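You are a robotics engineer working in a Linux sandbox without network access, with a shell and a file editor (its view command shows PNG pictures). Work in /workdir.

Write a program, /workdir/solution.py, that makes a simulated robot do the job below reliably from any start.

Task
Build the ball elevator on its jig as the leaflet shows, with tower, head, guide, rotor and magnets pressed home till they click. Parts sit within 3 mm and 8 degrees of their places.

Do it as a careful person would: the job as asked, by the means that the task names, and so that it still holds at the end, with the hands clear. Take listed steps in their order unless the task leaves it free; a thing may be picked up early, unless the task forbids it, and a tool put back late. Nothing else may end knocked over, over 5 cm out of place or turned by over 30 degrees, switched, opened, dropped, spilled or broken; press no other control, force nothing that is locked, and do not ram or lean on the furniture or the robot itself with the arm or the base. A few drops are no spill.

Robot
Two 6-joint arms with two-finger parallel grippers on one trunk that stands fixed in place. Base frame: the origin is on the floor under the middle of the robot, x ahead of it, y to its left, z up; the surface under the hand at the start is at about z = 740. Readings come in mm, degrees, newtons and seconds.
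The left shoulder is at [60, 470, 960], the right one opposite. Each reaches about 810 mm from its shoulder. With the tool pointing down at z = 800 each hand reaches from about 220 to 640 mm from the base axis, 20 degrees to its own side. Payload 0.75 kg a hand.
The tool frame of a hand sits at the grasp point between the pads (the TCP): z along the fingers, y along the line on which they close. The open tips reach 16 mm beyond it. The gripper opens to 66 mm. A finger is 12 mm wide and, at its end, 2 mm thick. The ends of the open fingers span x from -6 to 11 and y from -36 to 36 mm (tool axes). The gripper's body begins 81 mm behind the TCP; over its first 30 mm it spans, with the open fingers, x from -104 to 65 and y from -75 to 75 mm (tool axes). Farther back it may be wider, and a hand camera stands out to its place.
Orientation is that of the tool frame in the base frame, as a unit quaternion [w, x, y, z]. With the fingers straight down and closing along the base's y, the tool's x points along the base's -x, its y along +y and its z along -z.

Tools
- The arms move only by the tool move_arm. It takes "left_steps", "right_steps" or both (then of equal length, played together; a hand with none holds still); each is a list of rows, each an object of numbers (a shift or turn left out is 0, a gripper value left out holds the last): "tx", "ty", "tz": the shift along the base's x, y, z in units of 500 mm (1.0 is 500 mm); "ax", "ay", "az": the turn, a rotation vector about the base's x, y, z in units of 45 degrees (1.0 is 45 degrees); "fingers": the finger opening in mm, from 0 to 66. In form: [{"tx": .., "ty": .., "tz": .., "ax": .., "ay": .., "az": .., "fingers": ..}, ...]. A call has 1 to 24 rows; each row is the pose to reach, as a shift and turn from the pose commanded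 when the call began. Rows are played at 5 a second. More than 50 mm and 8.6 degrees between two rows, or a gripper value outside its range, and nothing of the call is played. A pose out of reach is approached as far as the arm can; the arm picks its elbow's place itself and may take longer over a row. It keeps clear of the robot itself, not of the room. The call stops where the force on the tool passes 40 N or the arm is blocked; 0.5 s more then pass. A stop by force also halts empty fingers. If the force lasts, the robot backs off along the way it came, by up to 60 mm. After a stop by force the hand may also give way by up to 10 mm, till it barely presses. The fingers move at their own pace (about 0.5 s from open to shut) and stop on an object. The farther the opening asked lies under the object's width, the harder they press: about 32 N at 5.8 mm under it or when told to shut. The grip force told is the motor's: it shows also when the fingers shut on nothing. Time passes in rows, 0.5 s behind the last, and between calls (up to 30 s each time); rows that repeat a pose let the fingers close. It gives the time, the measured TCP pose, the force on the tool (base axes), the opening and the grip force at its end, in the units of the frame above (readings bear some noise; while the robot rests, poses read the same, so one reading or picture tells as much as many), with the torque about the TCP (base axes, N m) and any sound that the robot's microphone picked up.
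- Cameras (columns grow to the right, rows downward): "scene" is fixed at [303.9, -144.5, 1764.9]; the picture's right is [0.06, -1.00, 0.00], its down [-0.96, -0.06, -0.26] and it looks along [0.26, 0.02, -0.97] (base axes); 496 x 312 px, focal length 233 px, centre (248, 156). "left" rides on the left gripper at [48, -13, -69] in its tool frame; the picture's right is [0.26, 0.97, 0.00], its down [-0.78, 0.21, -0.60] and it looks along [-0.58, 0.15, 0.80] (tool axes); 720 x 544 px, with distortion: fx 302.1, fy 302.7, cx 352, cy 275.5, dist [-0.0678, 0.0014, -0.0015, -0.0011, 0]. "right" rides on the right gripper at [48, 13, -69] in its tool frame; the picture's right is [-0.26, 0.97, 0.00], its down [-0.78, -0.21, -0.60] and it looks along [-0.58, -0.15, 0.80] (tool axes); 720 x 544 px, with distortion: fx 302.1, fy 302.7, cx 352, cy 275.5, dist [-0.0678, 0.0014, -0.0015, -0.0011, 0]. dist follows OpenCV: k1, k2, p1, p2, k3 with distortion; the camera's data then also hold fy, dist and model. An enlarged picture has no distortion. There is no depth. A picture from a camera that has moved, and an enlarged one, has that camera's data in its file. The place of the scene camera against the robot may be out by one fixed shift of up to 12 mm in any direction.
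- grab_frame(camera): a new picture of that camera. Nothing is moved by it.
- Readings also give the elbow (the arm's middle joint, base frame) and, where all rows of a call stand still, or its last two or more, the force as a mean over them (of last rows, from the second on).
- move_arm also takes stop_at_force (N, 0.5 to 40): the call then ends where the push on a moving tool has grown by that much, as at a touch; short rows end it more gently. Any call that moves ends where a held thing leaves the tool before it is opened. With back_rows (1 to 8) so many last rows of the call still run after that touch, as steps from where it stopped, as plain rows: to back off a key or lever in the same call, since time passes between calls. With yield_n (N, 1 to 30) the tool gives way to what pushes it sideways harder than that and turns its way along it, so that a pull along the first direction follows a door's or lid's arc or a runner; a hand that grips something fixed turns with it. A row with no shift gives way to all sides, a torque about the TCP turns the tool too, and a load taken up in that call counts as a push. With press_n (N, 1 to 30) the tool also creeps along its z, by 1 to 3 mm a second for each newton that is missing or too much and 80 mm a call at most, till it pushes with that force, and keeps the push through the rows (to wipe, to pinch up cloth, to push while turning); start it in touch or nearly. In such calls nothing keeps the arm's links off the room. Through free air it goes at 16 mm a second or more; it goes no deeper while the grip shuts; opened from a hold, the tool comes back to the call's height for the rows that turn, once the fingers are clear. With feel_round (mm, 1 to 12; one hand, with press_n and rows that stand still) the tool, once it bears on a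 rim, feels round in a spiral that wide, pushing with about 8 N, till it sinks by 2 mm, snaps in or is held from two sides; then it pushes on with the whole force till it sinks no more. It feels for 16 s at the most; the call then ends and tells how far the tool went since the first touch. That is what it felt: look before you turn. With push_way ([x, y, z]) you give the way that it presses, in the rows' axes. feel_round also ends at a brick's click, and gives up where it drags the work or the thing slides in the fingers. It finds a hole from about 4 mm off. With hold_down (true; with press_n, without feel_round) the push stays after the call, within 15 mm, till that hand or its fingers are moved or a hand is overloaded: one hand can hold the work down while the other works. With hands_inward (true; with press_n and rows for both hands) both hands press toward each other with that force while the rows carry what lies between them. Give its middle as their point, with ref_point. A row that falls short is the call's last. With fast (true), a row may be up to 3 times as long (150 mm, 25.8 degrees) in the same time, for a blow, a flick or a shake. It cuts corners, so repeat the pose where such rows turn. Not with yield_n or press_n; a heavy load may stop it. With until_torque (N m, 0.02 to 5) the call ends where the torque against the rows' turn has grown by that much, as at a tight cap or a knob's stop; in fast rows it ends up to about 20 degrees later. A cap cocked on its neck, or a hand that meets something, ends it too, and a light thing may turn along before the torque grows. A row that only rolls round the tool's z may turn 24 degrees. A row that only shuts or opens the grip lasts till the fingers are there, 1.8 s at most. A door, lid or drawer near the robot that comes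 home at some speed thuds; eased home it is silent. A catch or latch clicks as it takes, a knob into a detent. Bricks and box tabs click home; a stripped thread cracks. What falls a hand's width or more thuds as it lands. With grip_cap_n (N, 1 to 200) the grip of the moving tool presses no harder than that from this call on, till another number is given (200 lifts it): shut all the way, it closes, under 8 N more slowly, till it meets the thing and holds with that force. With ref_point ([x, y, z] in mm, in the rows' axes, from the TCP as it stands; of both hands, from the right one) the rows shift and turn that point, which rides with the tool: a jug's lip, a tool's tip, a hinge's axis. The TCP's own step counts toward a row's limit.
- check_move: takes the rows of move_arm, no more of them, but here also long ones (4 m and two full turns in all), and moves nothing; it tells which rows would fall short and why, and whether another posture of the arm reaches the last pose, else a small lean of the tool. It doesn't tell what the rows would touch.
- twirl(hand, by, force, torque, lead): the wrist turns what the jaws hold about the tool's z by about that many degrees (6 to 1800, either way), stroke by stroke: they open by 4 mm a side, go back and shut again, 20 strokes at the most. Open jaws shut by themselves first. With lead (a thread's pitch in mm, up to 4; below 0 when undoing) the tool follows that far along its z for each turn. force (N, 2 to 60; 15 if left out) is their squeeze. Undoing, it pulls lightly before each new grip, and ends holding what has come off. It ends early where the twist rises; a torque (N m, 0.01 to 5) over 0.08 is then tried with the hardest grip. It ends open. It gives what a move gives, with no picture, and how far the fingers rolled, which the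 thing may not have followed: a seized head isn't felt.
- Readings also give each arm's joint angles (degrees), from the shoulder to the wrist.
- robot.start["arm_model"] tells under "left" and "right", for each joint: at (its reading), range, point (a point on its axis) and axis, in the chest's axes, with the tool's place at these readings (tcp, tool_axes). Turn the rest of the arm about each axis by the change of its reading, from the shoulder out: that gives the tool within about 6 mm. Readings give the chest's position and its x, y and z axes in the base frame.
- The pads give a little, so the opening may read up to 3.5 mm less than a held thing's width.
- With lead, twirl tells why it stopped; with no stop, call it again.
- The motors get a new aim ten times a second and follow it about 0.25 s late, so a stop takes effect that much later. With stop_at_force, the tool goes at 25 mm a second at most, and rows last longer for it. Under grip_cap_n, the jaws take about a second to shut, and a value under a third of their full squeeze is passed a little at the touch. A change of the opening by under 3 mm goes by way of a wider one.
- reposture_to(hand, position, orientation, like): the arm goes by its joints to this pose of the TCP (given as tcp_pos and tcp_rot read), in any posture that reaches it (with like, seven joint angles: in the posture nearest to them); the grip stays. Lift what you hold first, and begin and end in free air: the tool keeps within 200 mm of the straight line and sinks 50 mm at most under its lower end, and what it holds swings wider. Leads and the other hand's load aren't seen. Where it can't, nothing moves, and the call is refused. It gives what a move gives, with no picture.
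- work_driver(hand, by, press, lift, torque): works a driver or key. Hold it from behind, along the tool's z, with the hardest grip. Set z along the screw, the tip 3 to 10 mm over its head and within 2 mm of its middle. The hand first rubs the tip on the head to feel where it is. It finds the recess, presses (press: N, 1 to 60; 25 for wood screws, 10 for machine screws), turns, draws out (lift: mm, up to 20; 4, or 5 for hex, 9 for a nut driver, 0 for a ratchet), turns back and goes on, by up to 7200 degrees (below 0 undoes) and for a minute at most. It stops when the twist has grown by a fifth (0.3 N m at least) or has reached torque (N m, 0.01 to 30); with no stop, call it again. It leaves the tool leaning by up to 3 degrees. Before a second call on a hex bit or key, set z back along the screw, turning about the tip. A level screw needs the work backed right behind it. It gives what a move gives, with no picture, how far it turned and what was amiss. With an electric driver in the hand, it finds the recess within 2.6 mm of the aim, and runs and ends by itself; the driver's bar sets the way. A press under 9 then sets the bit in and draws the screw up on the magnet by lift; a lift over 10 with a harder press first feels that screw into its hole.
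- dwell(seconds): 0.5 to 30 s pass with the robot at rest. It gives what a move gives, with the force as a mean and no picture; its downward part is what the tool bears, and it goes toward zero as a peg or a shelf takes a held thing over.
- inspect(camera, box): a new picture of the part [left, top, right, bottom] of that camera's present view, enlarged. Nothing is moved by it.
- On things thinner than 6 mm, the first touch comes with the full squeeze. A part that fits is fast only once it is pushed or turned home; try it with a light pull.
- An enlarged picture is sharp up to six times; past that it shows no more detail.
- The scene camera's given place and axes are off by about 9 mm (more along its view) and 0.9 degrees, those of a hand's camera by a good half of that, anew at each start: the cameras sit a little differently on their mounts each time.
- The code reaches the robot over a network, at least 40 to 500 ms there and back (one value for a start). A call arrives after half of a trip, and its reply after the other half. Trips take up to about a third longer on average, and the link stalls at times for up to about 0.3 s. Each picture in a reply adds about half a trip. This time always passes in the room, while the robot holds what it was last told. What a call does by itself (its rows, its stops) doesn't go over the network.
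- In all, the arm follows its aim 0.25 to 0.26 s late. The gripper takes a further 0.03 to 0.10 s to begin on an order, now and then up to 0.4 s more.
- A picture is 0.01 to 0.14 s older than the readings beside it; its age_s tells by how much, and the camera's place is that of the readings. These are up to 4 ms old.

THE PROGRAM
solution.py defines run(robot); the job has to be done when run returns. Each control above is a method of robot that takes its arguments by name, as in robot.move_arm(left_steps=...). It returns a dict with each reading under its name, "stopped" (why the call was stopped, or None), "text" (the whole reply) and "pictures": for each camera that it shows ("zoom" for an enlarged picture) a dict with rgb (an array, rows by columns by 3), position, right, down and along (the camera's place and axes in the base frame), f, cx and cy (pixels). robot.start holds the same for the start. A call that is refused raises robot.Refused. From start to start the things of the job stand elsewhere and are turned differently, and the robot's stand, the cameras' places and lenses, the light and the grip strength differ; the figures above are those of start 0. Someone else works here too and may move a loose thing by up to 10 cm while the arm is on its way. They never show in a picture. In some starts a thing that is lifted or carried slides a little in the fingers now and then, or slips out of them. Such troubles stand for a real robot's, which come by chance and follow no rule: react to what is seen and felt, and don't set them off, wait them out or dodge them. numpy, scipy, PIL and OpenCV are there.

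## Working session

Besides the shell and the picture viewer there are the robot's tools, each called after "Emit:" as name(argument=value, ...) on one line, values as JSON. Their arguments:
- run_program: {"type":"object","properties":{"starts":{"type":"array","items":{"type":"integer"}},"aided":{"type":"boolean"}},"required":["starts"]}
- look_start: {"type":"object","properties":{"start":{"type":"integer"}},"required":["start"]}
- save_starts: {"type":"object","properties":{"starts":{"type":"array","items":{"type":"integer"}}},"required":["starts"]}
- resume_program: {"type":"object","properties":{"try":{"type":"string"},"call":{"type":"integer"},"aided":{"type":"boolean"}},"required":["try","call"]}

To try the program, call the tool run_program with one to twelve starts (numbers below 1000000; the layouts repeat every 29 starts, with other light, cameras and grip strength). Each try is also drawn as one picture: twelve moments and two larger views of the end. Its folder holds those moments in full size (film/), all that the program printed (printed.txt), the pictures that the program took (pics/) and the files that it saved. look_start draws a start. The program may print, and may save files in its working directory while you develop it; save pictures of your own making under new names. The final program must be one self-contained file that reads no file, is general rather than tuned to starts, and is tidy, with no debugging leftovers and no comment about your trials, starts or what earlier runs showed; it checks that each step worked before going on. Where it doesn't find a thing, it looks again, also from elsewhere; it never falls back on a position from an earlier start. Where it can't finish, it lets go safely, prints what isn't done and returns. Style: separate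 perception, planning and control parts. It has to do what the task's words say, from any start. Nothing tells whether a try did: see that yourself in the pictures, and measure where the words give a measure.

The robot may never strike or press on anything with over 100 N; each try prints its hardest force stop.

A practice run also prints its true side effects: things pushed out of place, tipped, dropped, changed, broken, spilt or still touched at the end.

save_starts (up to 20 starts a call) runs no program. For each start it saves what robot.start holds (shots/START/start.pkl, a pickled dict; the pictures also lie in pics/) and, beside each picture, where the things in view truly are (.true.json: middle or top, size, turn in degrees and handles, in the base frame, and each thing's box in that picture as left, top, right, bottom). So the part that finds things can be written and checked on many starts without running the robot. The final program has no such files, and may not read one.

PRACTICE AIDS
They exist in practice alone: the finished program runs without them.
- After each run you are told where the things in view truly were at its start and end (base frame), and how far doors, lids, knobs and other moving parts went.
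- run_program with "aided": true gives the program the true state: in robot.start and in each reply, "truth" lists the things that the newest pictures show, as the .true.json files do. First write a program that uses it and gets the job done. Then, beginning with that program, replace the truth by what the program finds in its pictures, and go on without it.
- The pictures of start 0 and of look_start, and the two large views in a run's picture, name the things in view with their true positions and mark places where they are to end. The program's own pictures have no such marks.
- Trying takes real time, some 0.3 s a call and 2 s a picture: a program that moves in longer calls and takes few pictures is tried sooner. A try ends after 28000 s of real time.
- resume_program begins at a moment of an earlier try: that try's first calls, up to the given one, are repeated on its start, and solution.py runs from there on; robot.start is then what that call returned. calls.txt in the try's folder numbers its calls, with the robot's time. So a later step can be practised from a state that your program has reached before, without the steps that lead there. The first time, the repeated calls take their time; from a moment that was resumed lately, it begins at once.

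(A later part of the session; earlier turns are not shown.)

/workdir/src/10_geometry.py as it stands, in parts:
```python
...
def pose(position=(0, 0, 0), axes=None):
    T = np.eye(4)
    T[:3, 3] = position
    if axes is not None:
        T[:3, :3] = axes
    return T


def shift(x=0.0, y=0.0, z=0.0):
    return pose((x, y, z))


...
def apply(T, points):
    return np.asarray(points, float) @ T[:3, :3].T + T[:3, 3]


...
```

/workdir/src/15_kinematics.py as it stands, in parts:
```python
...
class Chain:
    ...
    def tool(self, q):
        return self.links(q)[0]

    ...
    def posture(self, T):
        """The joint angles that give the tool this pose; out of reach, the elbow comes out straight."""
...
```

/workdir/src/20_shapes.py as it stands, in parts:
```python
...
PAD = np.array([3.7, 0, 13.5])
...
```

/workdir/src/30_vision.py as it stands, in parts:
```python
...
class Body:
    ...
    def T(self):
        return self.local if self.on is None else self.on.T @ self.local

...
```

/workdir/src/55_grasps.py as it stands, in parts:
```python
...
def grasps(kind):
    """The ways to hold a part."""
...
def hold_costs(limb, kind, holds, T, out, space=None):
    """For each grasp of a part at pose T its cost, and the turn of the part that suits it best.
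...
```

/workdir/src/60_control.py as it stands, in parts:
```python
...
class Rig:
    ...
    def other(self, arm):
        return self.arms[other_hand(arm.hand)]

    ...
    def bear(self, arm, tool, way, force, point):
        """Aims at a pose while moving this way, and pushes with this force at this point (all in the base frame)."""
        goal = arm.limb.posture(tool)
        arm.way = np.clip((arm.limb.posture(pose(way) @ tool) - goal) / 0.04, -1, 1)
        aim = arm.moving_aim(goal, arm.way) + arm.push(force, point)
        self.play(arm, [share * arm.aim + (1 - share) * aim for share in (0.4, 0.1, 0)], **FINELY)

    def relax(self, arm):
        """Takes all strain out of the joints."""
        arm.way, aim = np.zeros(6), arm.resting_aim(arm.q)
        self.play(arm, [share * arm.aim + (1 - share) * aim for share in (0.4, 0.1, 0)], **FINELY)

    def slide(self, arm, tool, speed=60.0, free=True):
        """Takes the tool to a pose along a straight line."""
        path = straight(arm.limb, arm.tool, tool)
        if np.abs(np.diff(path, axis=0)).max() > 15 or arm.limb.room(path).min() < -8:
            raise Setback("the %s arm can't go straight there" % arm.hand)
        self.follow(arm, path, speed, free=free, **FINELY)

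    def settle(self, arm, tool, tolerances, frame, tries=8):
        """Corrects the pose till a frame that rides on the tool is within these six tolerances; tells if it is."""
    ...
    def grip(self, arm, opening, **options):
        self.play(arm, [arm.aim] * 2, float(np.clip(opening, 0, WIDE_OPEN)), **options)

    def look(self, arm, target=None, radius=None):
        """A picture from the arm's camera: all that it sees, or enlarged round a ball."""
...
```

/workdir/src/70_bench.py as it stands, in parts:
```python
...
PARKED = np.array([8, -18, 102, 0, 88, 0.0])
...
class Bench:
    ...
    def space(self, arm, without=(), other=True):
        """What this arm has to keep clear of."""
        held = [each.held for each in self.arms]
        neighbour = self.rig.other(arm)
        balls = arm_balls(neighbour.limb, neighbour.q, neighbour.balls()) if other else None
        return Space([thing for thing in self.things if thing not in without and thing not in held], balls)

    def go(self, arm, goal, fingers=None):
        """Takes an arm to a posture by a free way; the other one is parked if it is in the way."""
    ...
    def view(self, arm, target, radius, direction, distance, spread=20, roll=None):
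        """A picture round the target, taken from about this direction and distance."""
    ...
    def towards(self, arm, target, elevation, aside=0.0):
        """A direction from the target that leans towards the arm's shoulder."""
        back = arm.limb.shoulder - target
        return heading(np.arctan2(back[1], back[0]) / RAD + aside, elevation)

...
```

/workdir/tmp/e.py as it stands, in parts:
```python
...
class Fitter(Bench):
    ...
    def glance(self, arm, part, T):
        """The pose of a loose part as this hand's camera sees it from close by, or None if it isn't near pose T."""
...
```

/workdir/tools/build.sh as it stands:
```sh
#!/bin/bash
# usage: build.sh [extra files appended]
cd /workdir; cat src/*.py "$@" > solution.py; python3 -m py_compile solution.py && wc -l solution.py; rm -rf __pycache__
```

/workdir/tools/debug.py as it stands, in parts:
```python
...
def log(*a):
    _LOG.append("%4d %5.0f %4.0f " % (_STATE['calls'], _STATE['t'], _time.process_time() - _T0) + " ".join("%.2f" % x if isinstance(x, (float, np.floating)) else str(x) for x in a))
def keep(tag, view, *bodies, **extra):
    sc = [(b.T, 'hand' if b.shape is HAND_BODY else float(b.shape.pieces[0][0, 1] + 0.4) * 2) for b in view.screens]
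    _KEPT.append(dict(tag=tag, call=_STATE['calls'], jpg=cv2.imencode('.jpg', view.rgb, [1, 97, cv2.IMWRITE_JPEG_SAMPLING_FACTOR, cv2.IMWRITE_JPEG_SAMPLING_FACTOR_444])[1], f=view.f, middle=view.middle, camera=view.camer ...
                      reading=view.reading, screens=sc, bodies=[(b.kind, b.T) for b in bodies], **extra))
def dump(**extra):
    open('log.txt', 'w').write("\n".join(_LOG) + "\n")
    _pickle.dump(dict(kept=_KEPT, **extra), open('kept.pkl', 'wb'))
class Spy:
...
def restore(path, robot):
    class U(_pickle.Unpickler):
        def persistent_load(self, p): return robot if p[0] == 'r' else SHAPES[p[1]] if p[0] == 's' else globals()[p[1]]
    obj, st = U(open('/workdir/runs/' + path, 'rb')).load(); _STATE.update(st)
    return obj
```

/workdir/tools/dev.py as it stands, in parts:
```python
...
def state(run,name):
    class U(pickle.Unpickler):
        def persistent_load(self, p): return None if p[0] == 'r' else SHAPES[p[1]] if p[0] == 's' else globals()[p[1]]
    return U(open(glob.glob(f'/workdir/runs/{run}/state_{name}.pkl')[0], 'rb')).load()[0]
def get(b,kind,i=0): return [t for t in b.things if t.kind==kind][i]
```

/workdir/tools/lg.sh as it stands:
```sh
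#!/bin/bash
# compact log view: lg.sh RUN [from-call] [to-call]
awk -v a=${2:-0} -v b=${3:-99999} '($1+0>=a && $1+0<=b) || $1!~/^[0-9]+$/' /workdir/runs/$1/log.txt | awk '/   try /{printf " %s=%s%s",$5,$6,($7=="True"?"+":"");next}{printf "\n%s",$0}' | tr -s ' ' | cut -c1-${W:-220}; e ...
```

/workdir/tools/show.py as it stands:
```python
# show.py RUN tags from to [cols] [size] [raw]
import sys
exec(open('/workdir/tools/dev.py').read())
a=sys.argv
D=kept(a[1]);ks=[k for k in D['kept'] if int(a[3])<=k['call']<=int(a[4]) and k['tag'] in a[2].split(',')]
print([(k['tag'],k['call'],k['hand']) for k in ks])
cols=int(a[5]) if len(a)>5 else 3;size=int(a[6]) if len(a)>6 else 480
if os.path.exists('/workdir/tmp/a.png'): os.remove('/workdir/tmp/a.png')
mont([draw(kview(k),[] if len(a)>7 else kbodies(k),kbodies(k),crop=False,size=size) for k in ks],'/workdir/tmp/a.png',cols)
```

```bash
cd /workdir; cat > tools/after.sh <<'E'
#!/bin/bash
# after.sh RUN savedname [to]
n=$(grep "SAVED $2" /workdir/runs/$1/log.txt | head -1 | awk '{print $1}'); /workdir/tools/lg.sh $1 ${n:-0} $3
E
chmod +x tools/after.sh; W=200 tools/after.sh 026_start5 survey
```

```text
 167 339 33 poses foot [0.92 0.44 0.2 0.17]
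 167 339 33 pinpoint foot 0.92 [0.2, 0.15] [308.19 31.74 740. ] rise -1.31
 167 339 33 missing []
 167 339 33 SAVED survey
 167 339 34 route foot 2.10 0.66 1.44 best [0.55 0.66] [1.44 1.25]
 167 339 34 PICK foot left [ 0.17 0. -0.98] [ 0. -1. 0.] 58.00
 171 349 34 glance foot 0.95 [-0.78 1.38 -0.63] 0.25 trim=0.88
 174 352 34 glance foot 0.97 [ 0.01 -0. 0.45] 0.04
 177 357 34 gripped foot 57.40 58.00 [-0.11 0.53 0.16 -0.03 0.06 0.09]
 179 359 34 hold foot 0.94 57.40 [ 0.22 -0.11 0.28 0.18 -0.01 0.15]
 182 366 34 hold foot 0.95 57.40 [-0.04 0.01 -0.04 -0.24 -0.09 -0.07]
 187 372 34 line up [ 1.03 -0.48 0.61] [-0.06 0.03 -0.05] in hand [-0.04 -0.02 -0.13 0.01 0.26 -0.04] ji0=1.00 fo0=0.90 ji1=1.00 fo1=0.92 ji2=0.94 fo2=0.80
 191 374 35 line up [ 0.69 -0.78 0.72] [-0.04 0.02 -0.05] in hand [ 0. -0.01 -0.02 -0.06 -0.03 0.01] ji0=1.00 fo0=0.87 fo1=0.91 ji2=0.94 fo2=0.80 trim=1.92 trim=1.70 trim=2.66 trim=1.68 trim=1.93 trim
 200 384 35 feed [0.32 0.22 7.52] F 0.00 [0. 0.] read [-1.88 0.16 1.1 ] rot [-0.08 -0.24 -0.08] 57.40
 201 386 35 feed [-0.44 0.1 2.69] F 2.00 [0.1 0.07] read [-0.58 -0.44 0.6 ] rot [ 0.04 -0.05 -0.04] 57.40
 202 387 35 feed [-0.86 -0.28 0.57] F 1.00 [-0.04 0.1 ] read [-8.76 -1.18 1.31] rot [0.14 0.09 0.02] 57.40
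 203 388 35 feed [0.3 0.03 0.13] F 0.00 [-0.29 0.01] read [-10.3 -1.89 6.11] rot [ 0.05 -0.17 -0.03] 57.40
 204 389 35 feed [ 0.4 0.04 -0.04] F 2.00 [-0.2 0.02] read [ 1.15 0.04 10.4 ] rot [ 0.04 -0.19 -0.13] 57.40
 205 391 35 feed [ 0.42 -0.01 -0.07] F 4.50 [-0.09 0.04] read [-7.53 -1.2 10.91] rot [ 0.02 -0.2 -0.12] 57.40
 206 392 35 feed [ 0.46 0.06 -0.16] F 7.00 [0.04 0.03] read [-5.81 -1.74 12.81] rot [ 0.02 -0.21 -0.12] 57.40
 206 392 35 fed foot -0.16 0
 211 396 35 SAVED foot
 211 396 35 route tower 2.87 1.42 0.70 best [ inf 1.42] [0.82 0.7 ]
 211 396 35 PICK tower right [ 0. 0.5 -0.87] [1. 0. 0.] 29
 214 402 35 glance tower 0.64 [0.42 0.65 0.24] 0.35 trim=1.40 trim=0.75
 218 406 35 glance tower 0.63 [-0.08 0.59 0.29] 0.62
 221 411 35 gripped tower 28.50 29 [ 0.02 0.04 -0.57 -0. -0.04 -0.07]
 223 413 36 hold tower 0.59 28.50 [ 0.64 0.14 -0.07 0.1 -0.07 -0.44]
 227 427 37 hold tower 0.54 28.50 [-0.2 -0.08 -0.2 0.15 -0.33 -0.01]
 232 434 37 line up [ 1.04 -0.06 0.09] [-0.12 -0.25 -0.05] in hand [-0.66 0.47 -0.16 0.35 0.55 -0.01] ji0=0.98 fo0=0.93 to0=0.49 fo1=0.96 to1=0.38 ji2=0.60 fo2=0.83 to2=0.74
 236 436 38 line up [1.16 0.21 0.12] [-0.18 -0.37 -0.08] in hand [-0.42 0.17 -0.05 0.14 0.32 0.05] ji0=1.00 fo0=0.92 to0=0.44 fo1=0.95 to1=0.39 ji2=0.65 fo2=0.83 to2=0.74 trim=4.14 trim=2.07 trim=1.91
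 245 447 38 feed [ 0.55 0.77 10.07] F 0.00 [0. 0.] read [-0.41 4.31 3.59] rot [-0.31 -0.03 -0.1 ] 28.50
 246 448 38 feed [0.54 0.53 9.98] F 0.00 [0.16 0.23] read [1.37 6.85 3.98] rot [-0.28 -0.11 -0.08] 28.50
 247 449 38 feed [0.67 0.32 9.91] F 2.00 [0.33 0.39] read [1.09 3.32 6.09] rot [-0.18 -0.21 -0.02] 28.50
 248 450 38 feed [0.64 0.25 9.85] F 4.00 [0.52 0.49] read [0.66 3.27 8.89] rot [-0.15 -0.27 0.1 ] 28.50
 249 452 38 feed [0.36 0.12 9.49] F 4.00 [0.58 1.35] read [1.37 5.87 7.98] rot [-0.17 -0.27 0.12] 28.50
 250 453 38 feed [ 0.23 -0.03 9.41] F 4.00 [0.82 0.6 ] read [ 1.62 5.55 10.39] rot [-0.14 -0.32 0.21] 28.50
 251 454 38 feed [ 0.31 -0.22 9.41] F 4.00 [-0.61 0.04] read [ 0.12 3.05 10.79] rot [-0.12 -0.38 0.1 ] 28.50
 252 455 38 feed [-0.34 0.43 9.44] F 4.00 [ 2.19 -1.56] read [ 2.32 0.66 11.1 ] rot [-0.02 -0.27 0.19] 28.50
 253 456 38 feed [-3.6 -0.63 9.56] F 4.00 [3.34 2.71] read [2.26 6.07 8.58] rot [-0.38 -0.3 0.41] 28.50
 254 458 38 feed [ 6.38 -1.68 9.71] F 4.00 [-3.26 3.03] read [-1.71 -0.08 7. ] rot [-0.05 -0.71 -0.37] 28.50
 255 459 38 feed [4.59 1.87 8.93] F 4.00 [-0.28 -3.51] read [0.14 0.91 9.8 ] rot [ 0.61 -0.29 0.12] 28.50
 256 460 38 feed [-1.35 0.58 8.52] F 4.00 [3.1 0.52] read [ 1.83 -0.86 6.91] rot [ 0.01 -0.22 0.2 ] 28.50
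 257 461 38 feed [-3.36 -0.5 7.74] F 4.00 [2.69 0.69] read [ 2.15 -0.1 7.4 ] rot [-0.32 -0.28 0.35] 28.50
 258 463 38 feed [-3.15 -0.88 7.27] F 4.00 [1.69 0.54] read [ 0.54 -3.38 11.31] rot [-0.47 -0.33 0.44] 28.50
 259 464 38 feed [-2.11 -0.48 5.99] F 4.00 [0.74 0.28] read [-0.19 -1.22 6. ] rot [-0.3 -0.35 0.19] 28.50
 260 465 38 feed [-2.81 0.62 4.81] F 4.00 [0.11 0.14] read [-0.35 5.9 6.58] rot [-0.23 0. 0.23] 28.50
 261 466 38 feed [-2.59 0.61 4.62] F 4.00 [-0.73 0.32] read [-2.03 3.17 8.19] rot [-0.21 0.01 0.23] 28.50
 262 468 38 feed [-2.06 0.47 4.15] F 7.00 [-1.51 0.5 ] read [-4.04 0.18 11.59] rot [-0.13 -0.14 0.17] 28.50
 263 469 38 feed [-4.08 2.04 0.76] F 10.75 [-2.13 0.65] read [-4.76 0.22 13.59] rot [-0.08 0.26 0.29] 28.50
 264 470 38 feed [-4.73 2.7 -0.53] F 9.75 [-3.35 1.26] read [-6.95 8.49 15.66] rot [-0.03 0.42 0.31] 28.50
 265 471 38 feed [-3.91 2.37 -0.62] F 9.75 [-4.77 2.07] read [-7.67 3.53 15.68] rot [0.05 0.18 0.32] 28.50
 266 473 38 feed [-3.55 1.98 -1.08] F 14.19 [-5. 2.78] read [-9.29 3.38 18.07] rot [0.01 0.04 0.1 ] 28.50
 267 474 38 feed [-3.29 2.84 -2.64] F 19.73 [-5. 3.37] read [-7.88 4.95 22.87] rot [ 0.01 0.25 -0.23] 28.50
 268 475 38 feed [-2.97 2.82 -3.18] F 19.73 [-5. 4.22] read [-6.94 13.88 24.14] rot [ 0.07 0.34 -0.07] 28.50
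 268 475 38 fed tower -3.18 0
 273 480 38 SAVED tower
 273 480 38 route cover 3.41 1.82 1.58 best [1.5 1.01] [0.91 0.79]
 273 480 38 PICK cover left [ 0.94 0. -0.34] [ 0. -1. 0.] 25.90
 279 499 41 glance cover 0.96 [-0.82 0.32 0.12] 0.27 trim=0.97
 282 502 41 glance cover 0.97 [ 0.14 0.1 -0.01] 0.14 trim=0.60
 286 508 41 gripped cover 25.50 25.90 [-0.18 0.42 -0.15 -0.03 0.54 0.12]
 288 510 41 hold cover 0.95 25.50 [ 0.32 -0.1 -0.43 0.25 -0.12 0.1 ]
 291 517 41 hold cover 0.96 25.50 [ 0.31 -0.15 -0.55 -0.2 0.68 -0.17]
 296 522 42 line up [-0.13 -0.4 0.52] [-0.06 -0.04 0.33] in hand [-0. -0.01 -0.04 -0.04 0.03 0.07] to0=0.22 fo0=0.89 co0=0.99 to1=0.14 co1=1.00 ji2=0.74 to2=0.09 fo2=0.61 co2=0.97
 296 522 42 Traceback (most recent call last):
 File "solution.py", line 2396, in run
 b.bring(kind); save(b, kind)
 ~~~~~~~^^^^^^
 File "solution.py", line 2345, in bring
 return self.insert(arm, host, inverse(host.T) @ goal)
 ~~~~~~~~~~~^^^^^^^^^^^^^^^^^^^^^^^^^^^^^^^^^^^
 File "solution.py", line 2315, in insert
 self.line_up(arm, host, observed)
 ~~~~~~~~~~~~^^^^^^^^^^^^^^^^^^^^^
 File "solution.py", line 2276, in line_up
 raise Setback("the elevator isn't where it was")
<run_path>.Setback: the elevator isn't where it was
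```

```bash
cd /workdir && grep -n "tower" runs/026_start5/log.txt | head -8; grep -h ">>" runs/026_start*/log.txt | cut -c1-300; W=150 tools/after.sh 026_start16 foot | grep -v "glance\| hold " | sed 's/ rot \[.*//'
```

```text
9:  74   152    9    try tower 0.12 True False
17:  83   168   11    try tower 0.19 True False
27:  93   186   15    try tower 0.68 True False
30:  99   197   19    poses tower [0.7  0.46 0.36 0.35 0.32]
31:  99   197   19 pinpoint tower 0.70 [0.2, 0.15] [ 234.97 -324.04  749.3 ] rise -1.21
101: 211   396   35    route tower 2.87 1.42 0.70 best [ inf 1.42] [0.82 0.7 ]
102: 211   396   35 PICK tower right [ 0.    0.5  -0.87] [1. 0. 0.] 29
103: 214   402   35    glance tower 0.64 [0.42 0.65 0.24] 0.35
   1     1    0    >> left joints allow a turn about the tool's z of: [200.0, -140.0]
  23    58    2    >> right joints allow a turn about the tool's z of: [130.0, -220.0]
 285   527   43    >> heard: snap
 559   954   54    >> heard: pop
   1     1    0    >> left joints allow a turn about the tool's z of: [220.0, -120.0]
  22    51    2    >> right joints allow a turn about the tool's z of: [130.0, -210.0]
 248   450   35    >> heard: snap
 347   585   37    >> heard: pop
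   1     1    0    >> left joints allow a turn about the tool's z of: [200.0, -140.0]
   5     9    0    >> right joints allow a turn about the tool's z of: [170.0, -170.0]

 256 483 42 SAVED foot
 256 483 42 route tower 2.12 1.30 0.82 best [ inf 0.75] [0.87 0.72]
 256 483 42 PICK tower right [-0.64 0. -0.77] [ 0. -1. 0.] 42
 265 501 42 gripped tower 41.40 42 [ 0.54 0.07 -0.45 -0.15 0.02 0.05]
 274 513 43 line up [ 0.09 -0.3 0.33] [-0.06 -0.02 0.06] in hand [-0.06 0.05 -0.02 0.1 0.1 -0.03] ji0=0.95 fo0=0.84 to0=0.69 ji1=0.99 fo1=0.88 to1=0.8
 278 516 43 line up [ 0.01 -0.33 0.63] [-0.03 -0.03 0.02] in hand [ 0.08 0.01 -0.02 0.02 -0.09 0.03] ji0=0.96 fo0=0.84 to0=0.72 ji1=0.97 fo1=0.87 to1=
 279 519 43 feed [ 0.35 -1.89 11.02] F 0.00 [0. 0.] read [ 0.44 -2.08 2.1 ]
 280 520 43 feed [ 0.17 -1.72 9.8 ] F 0.00 [ 0.1 -0.57] read [ 0.58 -2.57 4.7 ]
 281 522 43 feed [ 0.09 -1.58 9.7 ] F 0.00 [ 0.15 -1.08] read [-1.61 4.19 5.41]
 282 523 43 feed [-0.05 -1.37 9.62] F 2.00 [ 0.18 -1.55] read [-0.07 1.41 7.3 ]
 283 524 43 feed [-0.02 -1.13 9.32] F 4.00 [ 0.17 -1.97] read [-0.59 2.04 9.8 ]
 284 526 43 feed [-0.31 1.49 3.08] F 4.00 [ 0.16 -2.31] read [ 0.86 -4.53 3.39]
 285 527 43 >> heard: snap
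 285 527 43 feed [-0.49 0.72 1.95] F 3.00 [ 0.07 -1.86] read [-2.41 4.78 8.11]
 286 528 43 feed [-0.4 0.22 1.87] F 3.00 [-0.08 -1.64] read [-3.25 9.66 9.32]
 287 530 43 feed [-0.51 -0.3 1.56] F 5.75 [-0.2 -1.58] read [-0.71 3.37 14.81]
 288 532 43 feed [-0.55 -0.4 1.56] F 9.19 [-0.35 -1.67] read [-1.82 4.06 17.91]
 289 533 43 feed [-0.46 -0.26 1.56] F 13.48 [-0.51 -1.79] read [ 0.16 -1.3 20.9 ]
 290 534 43 feed [-0.5 -0.23 1.56] F 18.86 [-0.65 -1.86] read [-0.3 -1.09 25. ]
 291 536 43 feed [-0.46 -0.14 1.7 ] F 25.57 [-0.8 -1.94] read [-0.27 -3.38 31.59]
 292 537 43 feed [-0.51 -0.2 1.59] F 26.00 [-0.94 -1.98] read [ 1.89 -4.51 33.79]
 293 538 43 feed [-0.52 -0.21 1.68] F 26.00 [-1.23 -1.25] read [-1.91 1.09 32. ]
 294 540 43 feed [-0.5 -0.11 1.68] F 26.00 [-2.75 -2.65] read [-4.13 0.14 31.2 ]
 295 541 43 feed [-0.39 0.19 1.56] F 26.00 [-0.2 -4.21] read [ 0.85 -6.73 33.29]
 296 543 43 feed [-0.53 0.22 1.56] F 26.00 [ 0.93 -0.02] read [-0.67 3.91 31.91]
 297 544 43 feed [-0.19 0.06 1.37] F 26.00 [-4.74 0.56] read [-5.31 -0.1 30.79]
 298 545 43 feed [-0.33 0.26 1.26] F 26.00 [-3.74 -5.45] read [-2.69 -8.45 35.38]
 299 547 43 feed [-0.64 0.68 1.25] F 26.00 [ 1.92 -3.28] read [ 1.53 -1.49 33.1 ]
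 300 548 43 feed [-0.68 0.52 1.17] F 26.00 [-1.33 2.23] read [-3.33 6.54 30.41]
 300 548 43 fed tower 1.17 0
 305 553 43 SAVED tower
 305 553 44 route cover 2.34 1.27 inf best [1.48 1.27] [1.12 0.73]
 305 553 44 PICK cover right [1. 0. 0.] [0. 1. 0.] 25.90
 323 586 44 gripped cover 25.20 25.90 [-0.25 -0.79 -0.18 0.15 -0.09 -0.03]
 325 589 44 SET DOWN [285. -17.63 742.28]
 329 598 44 feed [0.4 1.12 7.28] F 0.00 [0. 0.] read [0.68 4.74 2. ]
 330 599 44 feed [-0.18 0.32 6.88] F 0.00 [0.12 0.33] read [0.46 6.78 6.1 ]
 331 600 44 feed [-0.34 -1.18 6.78] F 2.00 [0.07 0.43] read [0.9 1.7 6.5]
 342 625 45 poses cover [0.95 0.54 0.47 0.35]
 342 625 45 pinpoint cover 0.95 [1.5, 20.0] [285.51 -16.52 742.34] rise 0.05
 342 625 45 route cover 2.37 0.91 1.46 best [0.81 0.88] [1.12 0.73]
 342 625 45 PICK cover left [ 0.87 0. -0.5 ] [ 0. -1. 0.] 25.90
 358 652 46 gripped cover 25.20 25.90 [ 0.15 0.25 1.01 0.81 -0.31 -0.02]
 368 669 46 line up [-0.26 -0.33 -0.98] [-0.03 0.31 -0.15] in hand [ 0.23 -0.04 -0.78 0.65 0.55 0.21] to0=0.67 fo0=0.92 co0=0.99 to1=0.82 co1=1.00 ji2
 372 672 47 line up [-0.08 -0.41 -0.99] [-0.09 0.36 -0.25] in hand [-0.01 -0. 0.11 0.08 0.01 0.14] to0=0.64 fo0=0.88 co0=0.98 to1=0.84 co1=0.98 ji2=0.
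 377 679 47 feed [-0.53 0.43 19.64] F 0.00 [0. 0.] read [-7.28 -0.91 2.26]
 378 681 47 feed [-0.09 0.27 19.08] F 0.00 [-0.16 0.13] read [-5.81 0.37 3.75]
 379 682 47 feed [-0.04 0.11 18.97] F 0.00 [-0.19 0.21] read [-7.68 -0.98 4.36]
 380 683 47 feed [-0.35 0.01 13.64] F 2.00 [-0.2 0.24] read [-1.79 -0.41 1.41]
 381 685 47 feed [-0.87 -0.05 10.23] F 1.00 [-0.3 0.25] read [-3.43 -0.42 1.53]
 382 686 47 feed [-1.08 -0.55 6.23] F 0.00 [-0.56 0.23] read [-7.53 0.78 1.47]
 383 688 47 feed [ 2.03 -0.21 6.63] F 0.00 [-0.89 0.07] read [ 1.2 -0.4 0.29]
 384 689 47 feed [-0.07 -0.52 0.91] F 2.00 [-0.28 0. ] read [-2.01 -0.37 1.52]
 385 690 47 feed [ 0.28 -0.09 -0.25] F 1.00 [-0.3 -0.15] read [-3.52 0.77 2.73]
 386 692 47 feed [ 0.66 0.24 -0.23] F 1.00 [-0.22 -0.18] read [-4. -0.24 4.23]
 387 693 47 feed [ 1.27 0.96 -0.28] F 3.25 [-0.02 -0.11] read [ 0.17 -0.24 7.5 ]
 388 694 47 feed [ 1.16 0.76 -0.38] F 6.06 [0.36 0.18] read [-1.51 -0.85 10.41]
 389 696 47 feed [ 1.18 0.79 -0.36] F 7.00 [0.71 0.41] read [-0.14 0.62 11.2 ]
 389 696 47 fed cover -0.36 0
 394 701 47 SAVED cover
 394 701 47 route motor 2.23 0.68 1.55 best [ inf 0.54] [0.98 1.55]
 394 701 47 PICK motor right [-0.5 0. -0.87] [0. 1. 0.] 16
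 404 718 47 gripped motor 15.50 16 [ 0.18 0.71 -0.02 -0.02 0.05 -0.03]
 414 737 48 line up [ 0.29 -0.14 -0.01] [ 0.11 -0.06 0.03] in hand [ 0.1 0.28 0.25 1.21 -0.39 0.18] ji0=0.98 co0=0.84 fo0=0.86 mo0=0.71 co1=0.89 fo1=0
 418 740 48 line up [ 0.26 -0.38 -0.01] [ 0.01 0.05 -0.01] in hand [ 0.02 0.06 -0.11 -0.09 0.04 0.23] ji0=1.00 co0=0.87 fo0=0.88 mo0=0.64 co1=0.87 fo1
 423 748 49 feed [-0.06 0.62 7.87] F 0.00 [0. 0.] read [ 1.91 -2.47 2.88]
 424 749 49 feed [-0.51 0.11 7.38] F 0.00 [-0.02 0.19] read [-0.3 1.38 6.72]
 425 751 49 feed [-0.43 -0.35 7.38] F 2.00 [-0.17 0.22] read [-1.11 7.95 8.99]
 426 752 49 feed [-0.46 -0.47 7.28] F 4.00 [-0.3 0.11] read [ 2. -3.94 13.46]
 427 753 49 feed [-0.51 -0.61 7.27] F 4.00 [-0.58 0.76] read [-0.17 1.85 10.42]
 428 755 49 feed [1.49 1.29 2.58] F 4.00 [-2.09 -0.76] read [-2.94 -2.63 5.96]
 429 756 49 feed [ 0.4 -0.07 1.65] F 3.00 [-0.14 0.18] read [ 1.22 -2.75 5.87]
 430 758 49 feed [-0.32 -0.4 0.51] F 3.00 [-0.02 0.15] read [ 1. -4.73 7.75]
 431 759 49 feed [-0.45 -0.59 0.3 ] F 3.00 [-0.12 0.04] read [ 1.49 -5.76 9.54]
 432 760 49 feed [-0.75 -0.32 0.22] F 5.75 [-0.25 -0.14] read [-0.75 2.41 10.43]
 433 762 49 feed [-0.67 -0.3 0.01] F 7.00 [-0.48 -0.24] read [ 0.29 -1.38 11.49]
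 433 762 49 fed motor 0.01 0
 438 767 49 SAVED motor
 438 767 49 route head 1.77 0.55 1.22 best [ inf 0.51] [0.84 0.73]
 438 767 49 PICK head right [-0.94 0. -0.34] [ 0. -1. 0.] 40.15
 449 787 49 gripped head 39.20 40.15 [ 0.32 -0.35 -0.53 0.07 -0.01 0.09]
 458 800 51 line up [ 2. -0.55 1.16] [-0.04 -0.4 0.79] in hand [ 0.15 0.07 -0.02 0.09 -0.35 -0.11] mo0=0.61 co0=0.95 he0=0.88 mo1=0.71 co1=0.97 he1=0.
 462 803 51 line up [ 1.91 -1.1 1.52] [ 0.73 -0.23 0.98] in hand [-0.1 -0.03 -0.03 -0.07 0. -0.02] mo0=0.63 co0=0.90 he0=0.85 mo1=0.69 co1=0.92 he1=0.
 467 810 51 feed [ 0.07 -1.84 11.05] F 0.00 [0. 0.] read [ 0.91 -1.29 1.3 ]
 468 812 51 feed [-0.52 -0.63 8.75] F 2.00 [ 0.02 -0.55] read [-0.68 2.56 4.09]
 469 813 51 feed [-0.13 -0.73 8.39] F 1.00 [-0.14 -0.74] read [-1.52 3.44 4.6 ]
 470 815 51 feed [-0.46 -0.73 8.16] F 3.25 [-0.18 -0.96] read [-0.87 2.62 7.8 ]
 471 816 51 feed [-0.21 -0.52 7.13] F 4.00 [-0.32 -1.18] read [-1.75 2.77 7.1 ]
 472 817 51 feed [-0.13 -0.38 6.84] F 4.00 [-0.38 -1.34] read [-2.89 3.26 7.91]
 473 819 51 feed [-0.11 -0.5 6.85] F 4.00 [-0.56 -0.66] read [-2.05 3.38 7.5 ]
 474 820 51 feed [ 0.26 -0.62 6.51] F 4.00 [-1.95 -2.15] read [-3.57 2.17 9.32]
 475 822 51 feed [ 0.13 -0.58 6.13] F 4.00 [-0.37 -1.79] read [-0.69 2.01 9.8 ]
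 476 823 51 feed [ 0.05 -0.51 6.03] F 4.00 [-0.33 -1.96] read [-1.12 0.94 8.91]
 477 824 51 feed [-0.22 -0.39 6.05] F 4.00 [ 0.88 -4.19] read [-0.27 0.92 8.1 ]
 478 826 51 feed [-0.34 -0.58 6.04] F 4.00 [ 2.07 -0.17] read [1.7 2.7 8.77]
 479 827 51 feed [ 0.22 -0.93 5.79] F 4.00 [-3.55 0.17] read [-4.68 2.87 8.93]
 480 828 51 feed [ 0. -0.4 5.53] F 7.00 [-0.42 -2.68] read [-1.03 0.39 10.21]
 481 830 51 feed [0.12 0.06 1.72] F 10.75 [-0.42 -2.8 ] read [ 0.74 -3.93 11.51]
 482 831 51 feed [ 0.37 -0.08 1.52] F 9.75 [-0.38 -2.78] read [-1.18 -0.34 13.71]
 483 833 51 feed [ 0.29 -0.28 1.47] F 14.19 [-0.27 -2.81] read [-1.86 2.88 20.3 ]
 484 834 51 feed [ 0.22 -0.02 1.51] F 19.73 [-0.19 -2.89] read [ 0.09 -1.4 25.71]
 485 836 51 feed [ 0.38 -0.1 1.48] F 26.00 [-0.12 -2.9 ] read [ 1.54 -4.68 31.31]
 486 837 51 feed [ 0.4 -0.01 1.38] F 26.00 [-2.01 -6.39] read [-1.47 -3.53 32.53]
 487 838 51 feed [-0.95 -0.09 1.49] F 26.00 [ 3.87 -4.3 ] read [ 5.11 -1.1 32.06]
 488 840 51 feed [-1.18 -0.14 1.31] F 26.00 [0.52 0.98] read [-0.19 2.86 29.89]
 489 841 51 feed [ 1.24 -0.21 0.86] F 26.00 [-4.53 -3. ] read [-3.11 -2.05 32.14]
 490 842 51 feed [ 0.87 -0.11 0.84] F 26.00 [-0.15 -3.06] read [ 0.38 -0.56 31. ]
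 490 842 51 fed head 0.84 0
 495 847 51 SAVED head
 495 847 52 route guide 2.19 0.75 inf best [0.51 inf] [1.56 1.38]
 495 847 52 PICK guide left [ 0.17 0. -0.98] [ 0. -1. 0.] 13.30
 505 865 52 gripped guide 12.60 13.30 [-0.51 0.27 0.7 -0.25 -0.19 0.01]
 507 867 52 SET DOWN [375.17 220.31 753.4 ]
 511 876 52 feed [ 0.41 -1.25 8.8 ] F 0.00 [0. 0.] read [-2.76 0.82 2.7 ]
 512 877 52 feed [ 0.89 -0.69 6.98] F 0.00 [ 0.12 -0.37] read [-0.74 0.68 2.8 ]
 513 878 52 feed [ 0.71 -0.8 5.34] F 0.00 [ 0.39 -0.58] read [-1.26 -0.18 1.7 ]
 514 880 52 feed [ 0.92 -1.02 4.4 ] F 0.00 [ 0.6 -0.82] read [-3.5 1. 5.3]
 515 881 52 feed [ 1.1 -0.74 4.34] F 0.00 [ 0.88 -1.13] read [-4.5 -1. 6.5]
 516 882 52 feed [ 1.41 -0.42 4.01] F 2.00 [ 1.21 -1.35] read [-2.62 0.84 9.2 ]
 517 884 52 feed [ 1.73 -0.15 4.02] F 2.00 [ 1.63 -1.47] read [-1.82 -1.26 9.5 ]
 526 900 53 poses guide [0.9 0.17 0.02]
 526 900 53 pinpoint guide 0.90 [1.5, 20.0] [376.05 220.28 753.66] rise 3.75
 526 900 53 route guide 4.15 2.55 1.60 best [1.82 inf] [1.56 1.38]
 526 900 53 PICK guide left [ 0.64 0. -0.77] [0. 1. 0.] 13.30
 535 917 53 gripped guide 12.60 13.30 [-0.67 0.47 0.28 -0.15 0.04 0.01]
 545 935 54 line up [ 2.17 -0.65 -1.4 ] [ 1. -0.33 0.03] in hand [-0.32 -0.11 0.15 -0.15 0.08 -0.4 ] ji0=1.00 mo0=0.40 to0=0.80 he0=0.82 gu0=0.86 he1=
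 549 938 54 line up [ 1.36 -0.19 -1.15] [ 0.69 -0.59 0.04] in hand [ 0.13 -0.01 0.07 -0.06 -0.32 0.03] ji0=0.93 mo0=0.31 to0=0.76 he0=0.78 gu0=0.91 he
 551 943 54 feed [-0.49 -0.44 7.2 ] F 0.00 [0. 0.] read [-5.19 -0.28 3.69]
 552 944 54 feed [-0.42 -0.11 7.12] F 0.00 [-0.15 -0.13] read [ 0.12 -0.36 2.3 ]
 553 946 54 feed [-0.83 -0.04 2.1 ] F 2.00 [-0.27 -0.17] read [0.4 0.18 2. ]
 554 947 54 feed [-1.2 0. 0.88] F 1.00 [-0.52 -0.18] read [-0.05 -0.25 3. ]
 555 948 54 feed [-0.56 0.18 0.68] F 1.00 [-0.88 -0.18] read [ 2.49 -0.03 3.1 ]
 556 950 54 feed [ 0.56 -0.08 -0.34] F 3.25 [-1.05 -0.12] read [ 4.38 -0.89 9.2 ]
 557 951 54 feed [ 0.72 -0.09 -0.44] F 3.25 [-0.88 -0.15] read [ 4.22 -1.77 9.69]
 558 952 54 feed [ 0.28 -0.13 -0.41] F 6.06 [-0.67 -0.18] read [-4.74 0.94 10.8 ]
 559 954 54 >> heard: pop
 559 954 54 feed [ 0.58 -0.2 -0.62] F 9.58 [-0.58 -0.21] read [ 7.35 -0.82 17.11]
 560 955 54 feed [ 0.11 -0.14 -0.75] F 13.97 [-0.41 -0.28] read [-0.17 -1.19 18.29]
 561 956 54 feed [-0.06 -0.32 -1.12] F 19.47 [-0.37 -0.32] read [12.97 -0.39 27.22]
 562 958 54 feed [-0.53 -1.01 -1.38] F 26.00 [-0.39 -0.41] read [ 8.68 -1.98 32.5 ]
 562 958 54 fed guide -1.38 0
 567 963 54 SAVED guide
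```

```bash
cd /workdir && W=150 tools/after.sh 026_start2 foot | grep -v "glance\| hold " | sed 's/ rot \[.*//' | cut -d' ' -f2,5-; python3 tools/show.py 026_start16 done 300 600 4 400
```

```text
214 SAVED foot
214 route tower 1.69 0.81 0.88 best [ inf 0.81] [0.76 0.58]
214 PICK tower right [ 0.64 0. -0.77] [0. 1. 0.] 42
224 gripped tower 41.20 42 [ 0.24 0.22 -0.19 -0.12 1.11 -0.16]
233 line up [0.87 1.84 0.42] [ 0.32 0.31 -0.22] in hand [ 0.18 -0.11 -0.22 -0.01 0.23 -0.23] ji0=0.97 fo0=0.81 to0=0.75 ji1=1.00 fo1=0.86 to1=
237 line up [0.81 1.92 0.47] [ 0.45 0.33 -0.26] in hand [-0.03 0.03 -0.01 0.04 0.04 0.02] ji0=0.96 fo0=0.62 to0=0.76 ji1=0.97 fo1=0.88 to1=0.8
241 feed [ 0.58 -1.22 10.56] F 0.00 [0. 0.] read [-1.4 -0.2 2.1]
242 feed [-0.66 -0.25 6.95] F 2.00 [ 0.17 -0.37] read [-0.42 -1.57 2.5 ]
243 feed [0.05 0.51 4.92] F 1.00 [-0.03 -0.44] read [-0.41 0.43 2.8 ]
244 feed [-0.25 0.6 3.57] F 0.00 [-0.01 -0.29] read [0.23 2.45 2.7 ]
245 feed [0.03 0.59 2.98] F 0.00 [-0.08 -0.11] read [-0.39 2.29 2.51]
246 feed [ 0.55 -0.69 1.84] F 0.00 [-0.08 0.07] read [0.41 0.69 3.1 ]
247 feed [ 0.42 -0.76 1.65] F 0.00 [ 0.09 -0.14] read [0.57 1.07 4.1 ]
248 >> heard: snap
248 feed [ 0.31 -0.44 0.84] F 2.00 [ 0.22 -0.37] read [1.21 1.59 5.5 ]
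249 feed [ 0.34 -0.64 0.84] F 2.00 [ 0.31 -0.5 ] read [0.99 4.13 5.81]
250 feed [ 0.61 -1.16 0.72] F 4.50 [ 0.41 -0.69] read [-0.1 1.82 10.3 ]
251 feed [ 0.51 -1.12 0.73] F 7.62 [ 0.59 -1.04] read [-0.55 0.53 13.4 ]
252 feed [ 0.6 -1.21 0.69] F 11.53 [ 0.75 -1.37] read [ 0.75 -2.08 17.59]
253 feed [ 0.52 -1.02 0.67] F 16.41 [ 0.93 -1.74] read [-0.14 -3.79 21.99]
254 feed [ 0.57 -0.57 0.55] F 22.52 [ 1.08 -2.04] read [ 1.85 -2.66 28.09]
255 feed [ 0.49 -0.22 0.35] F 26.00 [ 1.25 -2.21] read [ 3.22 -5.18 29.38]
255 fed tower 0.35 0
260 SAVED tower
260 route cover 3.26 1.66 1.61 best [inf 1.] [1.03 0.66]
260 PICK cover right [ 0.94 0. -0.34] [0. 1. 0.] 25.90
269 gripped cover 25.20 25.90 [ 0.02 -0.29 -0.81 0.03 -0.01 -0.12]
278 line up [1.22 1.53 0.43] [ 0.23 0.29 -0.15] in hand [ 0.05 -0.01 -0. -0.01 0.4 0.55] to0=0.78 co0=0.91 to1=0.84 co1=0.91 to2=0.78 co2=0.98
282 line up [1.03 1.28 0.44] [ 0.3 0.25 -0.22] in hand [-0.06 0. 0.02 -0. 0.18 -0.03] to0=0.72 co0=0.87 to1=0.85 co1=0.93 to2=0.78 co2=0.96 tr
287 feed [-0.29 -0.99 21.76] F 0.00 [0. 0.] read [0.29 0.53 1.7 ]
288 feed [-0.4 -1.04 20.91] F 0.00 [-0.09 -0.3 ] read [-0.07 1.55 1.71]
289 feed [ 1.13 -0.11 19.81] F 0.00 [-0.21 -0.61] read [-0.07 3.54 3.22]
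290 feed [ 1.28 -0.22 19.72] F 0.00 [ 0.13 -0.64] read [0.91 2.68 2.91]
291 feed [-0.21 -0.09 16.98] F 2.00 [ 0.52 -0.71] read [ 0.89 -0.17 1.8 ]
292 feed [-0.55 -0.41 14.66] F 1.00 [ 0.45 -0.74] read [0.83 0.24 2.2 ]
293 feed [-0.48 0.01 12.85] F 0.00 [ 0.29 -0.86] read [-0.19 2.88 2.62]
294 feed [-0.4 -0.44 11.96] F 0.00 [ 0.14 -0.86] read [0.75 2.8 3.12]
295 feed [-0.04 -0.04 10.27] F 0.00 [ 0.02 -0.99] read [-0.41 2.43 2.22]
296 feed [-0.02 -0.12 8.81] F 0.00 [ 0.01 -1. ] read [-0.11 1.82 2.91]
297 feed [0.04 0.01 7.28] F 0.00 [ 0. -1.04] read [0.19 2.72 3.42]
298 feed [ 0.18 -0.06 5.9 ] F 0.00 [ 0.02 -1.03] read [-0.01 3.12 2.52]
299 feed [0.6 0.12 4.61] F 0.00 [ 0.07 -1.05] read [1.07 2.06 3.31]
300 feed [0.79 0.42 2.69] F 0.00 [ 0.25 -1.02] read [0.31 2.88 2.92]
301 feed [0.58 0.55 1.17] F 0.00 [ 0.49 -0.89] read [2.07 3.05 3.71]
302 feed [0.69 0.36 0.34] F 0.00 [ 0.66 -0.73] read [0.8 4.01 4.42]
303 feed [ 0.33 -0.47 0.13] F 0.00 [ 0.87 -0.62] read [1. 5.6 5.13]
304 feed [-0.02 -1.4 0.16] F 2.00 [ 0.97 -0.76] read [0.84 1.23 4.21]
305 feed [ 0.24 -1.36 -0.03] F 4.50 [ 0.96 -1.18] read [1.19 3.33 7.82]
306 feed [ 0.36 -1.2 -0.1 ] F 7.00 [ 1.03 -1.59] read [ 1.65 2.72 12.01]
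306 fed cover -0.10 0
311 SAVED cover
311 route motor 1.44 0.59 0.85 best [ inf 0.51] [ inf 0.85]
311 PICK motor right [ 0.34 0. -0.94] [0. 1. 0.] 16
321 gripped motor 14.80 16 [-0.51 -0.05 -0.21 0.22 0.22 -0.07]
330 line up [0.62 1.29 0.62] [0.4 0.38 0.08] in hand [-0.92 0.07 0.63 -0.2 0.34 -0.12] ji0=0.96 fo0=0.91 to0=0.87 mo0=0.72 to1=0.93 mo1=0.87 c
334 line up [0.42 1.63 0.58] [ 0.48 0.23 -0.03] in hand [-0.19 0.03 0.09 0.05 0.1 -0.02] ji0=0.94 co0=0.96 fo0=0.89 to0=0.84 mo0=0.66 co1=0.98
338 feed [0.85 0.44 9.3 ] F 0.00 [0. 0.] read [ 0.46 -1.71 2.11]
339 feed [1.11 0.36 8.04] F 0.00 [0.26 0.13] read [ 0.13 -0.47 3.5 ]
340 feed [1.19 0.06 7.98] F 0.00 [0.59 0.24] read [-1.46 1.61 7.19]
341 feed [ 0.81 -0.28 7.92] F 2.00 [0.95 0.26] read [ 1.38 -0.76 9.01]
342 feed [ 0.76 -0.22 7.91] F 4.00 [1.19 0.18] read [ 1.48 2.04 10.09]
343 feed [ 0.39 -0.34 7.92] F 4.00 [1.28 0.9 ] read [ 1.06 -0.02 9.5 ]
344 feed [ 0.44 -0.34 7.82] F 4.00 [ 0.03 -0.54] read [-0.06 2.32 10.59]
345 feed [0.14 0.22 7.57] F 4.00 [ 2.86 -2.17] read [ 2.84 -1.98 10.21]
346 feed [-4.24 0.14 5.04] F 4.00 [4.16 2.03] read [1.48 3.03 7.89]
347 >> heard: pop
347 feed [-1.61 1.41 -0.87] F 3.00 [0.43 0.01] read [-0.05 -1.21 3.6 ]
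348 feed [-0.64 -0.27 -1.05] F 2.00 [-0.05 0.43] read [-1.04 -0.82 8.6 ]
349 feed [-0.43 -0.61 -1.09] F 4.50 [-0.24 0.35] read [-1.69 -2.33 13.21]
350 feed [-0.3 -0.48 -1.19] F 7.00 [-0.37 0.17] read [-1.35 0.3 13.7 ]
350 fed motor -1.19 0
355 SAVED motor
355 route head 1.65 0.83 0.82 best [ inf 0.62] [0.83 0.55]
355 PICK head right [ 0. 0. -1.] [ 0. -1. 0.] 40.15
365 gripped head 39.20 40.15 [ 0.56 -0.66 0.06 0.03 0.15 0.01]
374 line up [-0.73 1.48 0.57] [-0.51 0.06 -0.09] in hand [ 0.15 -0.11 0.41 0.01 0.01 0.14] ji0=0.97 co0=0.65 fo0=0.93 to0=0.58 he0=0.84 ji1=0.
378 line up [-1.01 1.42 0.39] [-0.61 0.09 -0.03] in hand [-0.01 -0.14 0.17 -0.1 0.03 -0.09] ji0=0.99 co0=0.67 fo0=0.97 to0=0.58 he0=0.82 ji1=0
387 feed [0.87 0.69 8.45] F 0.00 [0. 0.] read [ 0.63 -2.96 1.44]
388 feed [0.91 1.1 6.63] F 0.00 [0.26 0.21] read [ 0.65 -3.84 5.15]
389 feed [0.74 0.91 5.53] F 0.00 [0.54 0.54] read [ 1.7 -4.86 8.08]
390 feed [0.75 0.9 5.17] F 0.00 [0.76 0.81] read [ 1.09 -4.65 8.97]
391 feed [0.84 0.76 4.16] F 2.00 [0.98 1.08] read [ 0.67 -0.21 9.11]
392 feed [0.84 0.66 4.2 ] F 2.00 [1.24 1.31] read [1.03 0.27 9.11]
393 feed [0.74 0.54 3.51] F 4.50 [1.49 1.51] read [0.77 6.57 7.83]
394 feed [0.74 0.54 3.51] F 4.50 [1.71 1.67] read [1.92 3.47 9.28]
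395 feed [0.59 0.62 2.7 ] F 7.62 [1.93 1.83] read [ 2.14 -0.19 11.33]
396 feed [0.46 0.58 2.2 ] F 7.62 [2.11 2.02] read [ 2.89 0.63 11.02]
397 feed [-0.18 0.22 0.28] F 11.53 [2.25 2.19] read [ 1.03 5.4 13.75]
398 feed [-0.54 0.4 0.17] F 11.53 [2.2 2.26] read [ 3.42 2. 17.21]
399 feed [-0.46 0.19 -0.01] F 16.41 [2.03 2.38] read [ 3.24 -3.2 25.17]
400 feed [-0.69 0.41 -0.12] F 22.52 [1.9 2.43] read [ 3.32 1.5 29.02]
401 feed [-0.74 0.41 -0.19] F 26.00 [1.69 2.56] read [ 2.65 -3.1 34.47]
401 fed head -0.19 0
406 SAVED head
406 Traceback (most recent call last):
File 2396, in run
b.bring(kind);
~~~~~~~^^^^^^
File 2339, in bring
side, = route.first_hold(part.T, 0)
~~~~~~~~~~~~~~~~^^^^^^^^^^^
File 1686, in first_hold
raise to take the %s to its place" % self.kind)
no take the guide to its place

[('done', 304, 'left'), ('done', 305, 'right'), ('done', 393, 'left'), ('done', 394, 'right'), ('done', 437, 'left'), ('done', 438, 'right'), ('done', 494, 'left'), ('done', 495, 'right'), ('done', 566, 'left'), ('done', 567, 'right')]
```

View /workdir/tmp/a.png

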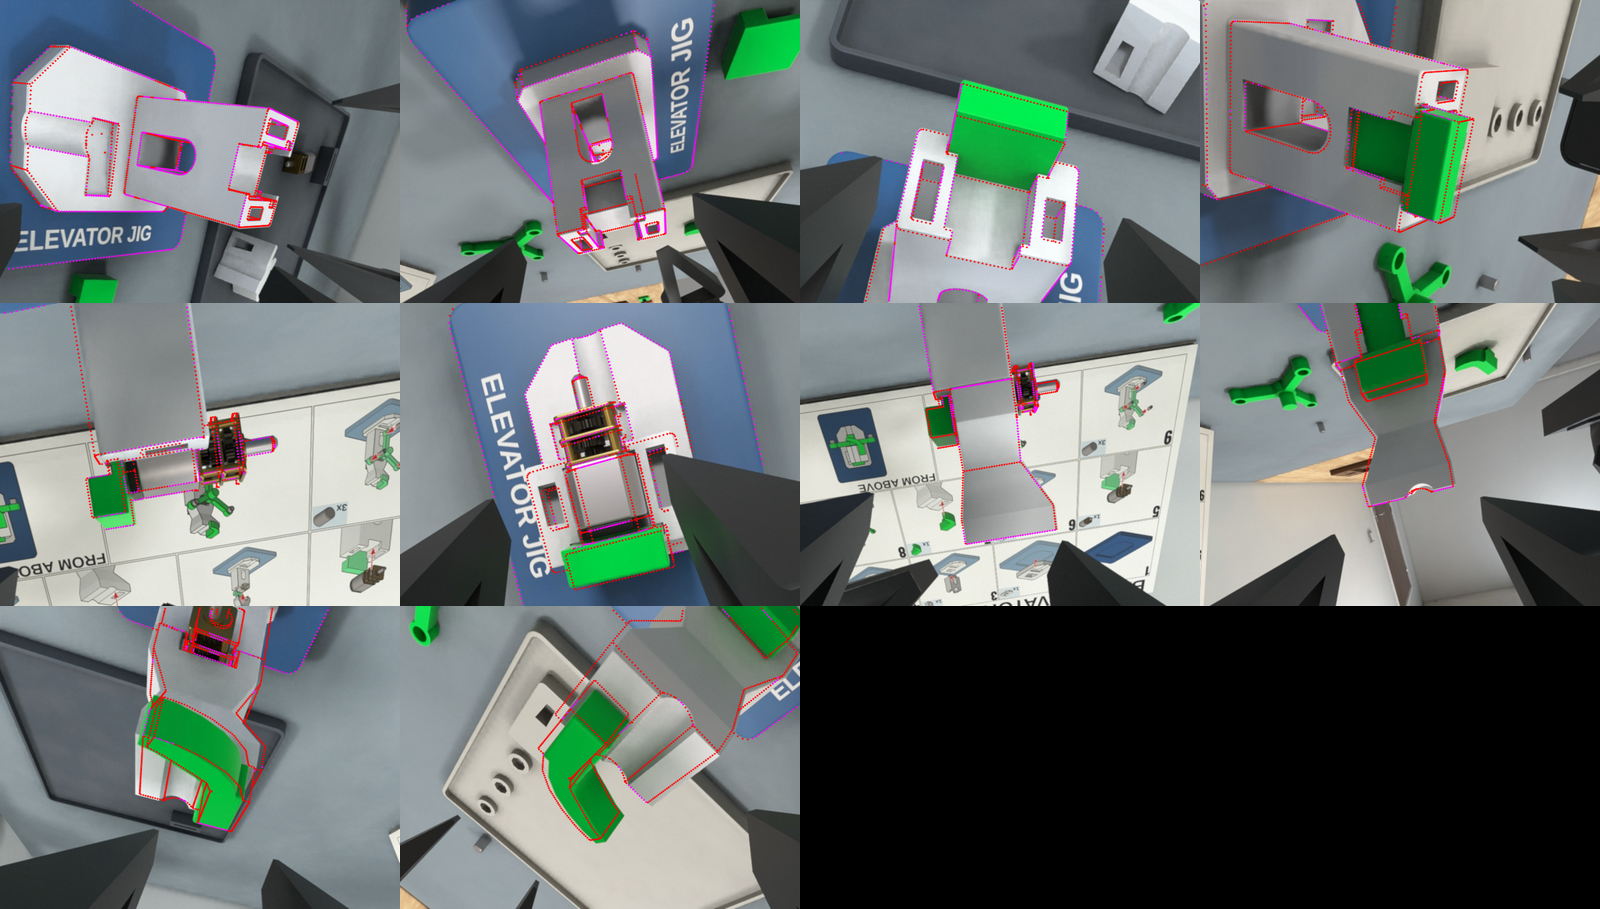

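```bash
cd /workdir
cat > exp/c8.py <<'E'
def run(robot):
    robot = Spy(robot); b = restore('026_start16/state_guide.pkl', robot)
    try:
        rig = b.rig; T = {t.kind: t for t in b.things}
        c = apply(T['tower'].T, (0, 0, 62))
        for arm in b.arms:
            b.go(rig.other(arm), PARKED)
            for el, aside in ((15, 0), (20, 50), (20, -50), (45, 20), (30, -85), (30, 85), (65, -20)):
                try:
                    v = b.view(arm, c, 95, b.towards(arm, c, el, aside), 200); keep('asm', v, *b.built)
                    keep('asm', rig.look(arm, c, 35), *b.built)
                except Setback as s: log(s)
        b.go(b.arms[1], PARKED)
        arm, part = b.arms[0], T['guide']
        H = grasps('guide'); cost, _ = hold_costs(arm.limb, 'guide', H, part.T, Z, b.space(arm, [part], other=False))
        g = H.tools[cost.argmin()]
        rig.grip(arm, 30); b.go(arm, arm.limb.posture(part.T @ g @ shift(z=-45)))
        P = b.glance(arm, part, part.T); rig.slide(arm, P @ g @ shift(z=-14)); P = b.glance(arm, part, P); rig.slide(arm, P @ g)
        rig.settle(arm, P @ g, (1, .5, 1, 1.5, 1.5, 1.5), pose(PAD), 6); rig.relax(arm)
        obs = b.arms[1]
        keep('pull', b.view(obs, c, 95, b.towards(obs, c, 20, 0), 220), *b.built)
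        rig.grip(arm, 0); keep('pull', rig.look(obs, c, 95), *b.built)
        t0 = arm.tool
        for h in (1.5, 3, 4):
            rig.bear(arm, shift(z=h) @ t0, Z, Z * 1.5, t0[:3, 3]); log('lift', arm.tool[:3, 3] - t0[:3, 3], arm.force)
            keep('pull', rig.look(obs, c, 95), *b.built); log([(t['name'][-6:], t['centre'][2]) for t in robot.truth if np.hypot(t['centre'][0]-475, t['centre'][1]+20) < 50])
    except Exception: log(_tb.format_exc()[-900:])
    finally: dump()
E
tools/build.sh tools/debug.py exp/c8.py
```

```text
2418 solution.py
```

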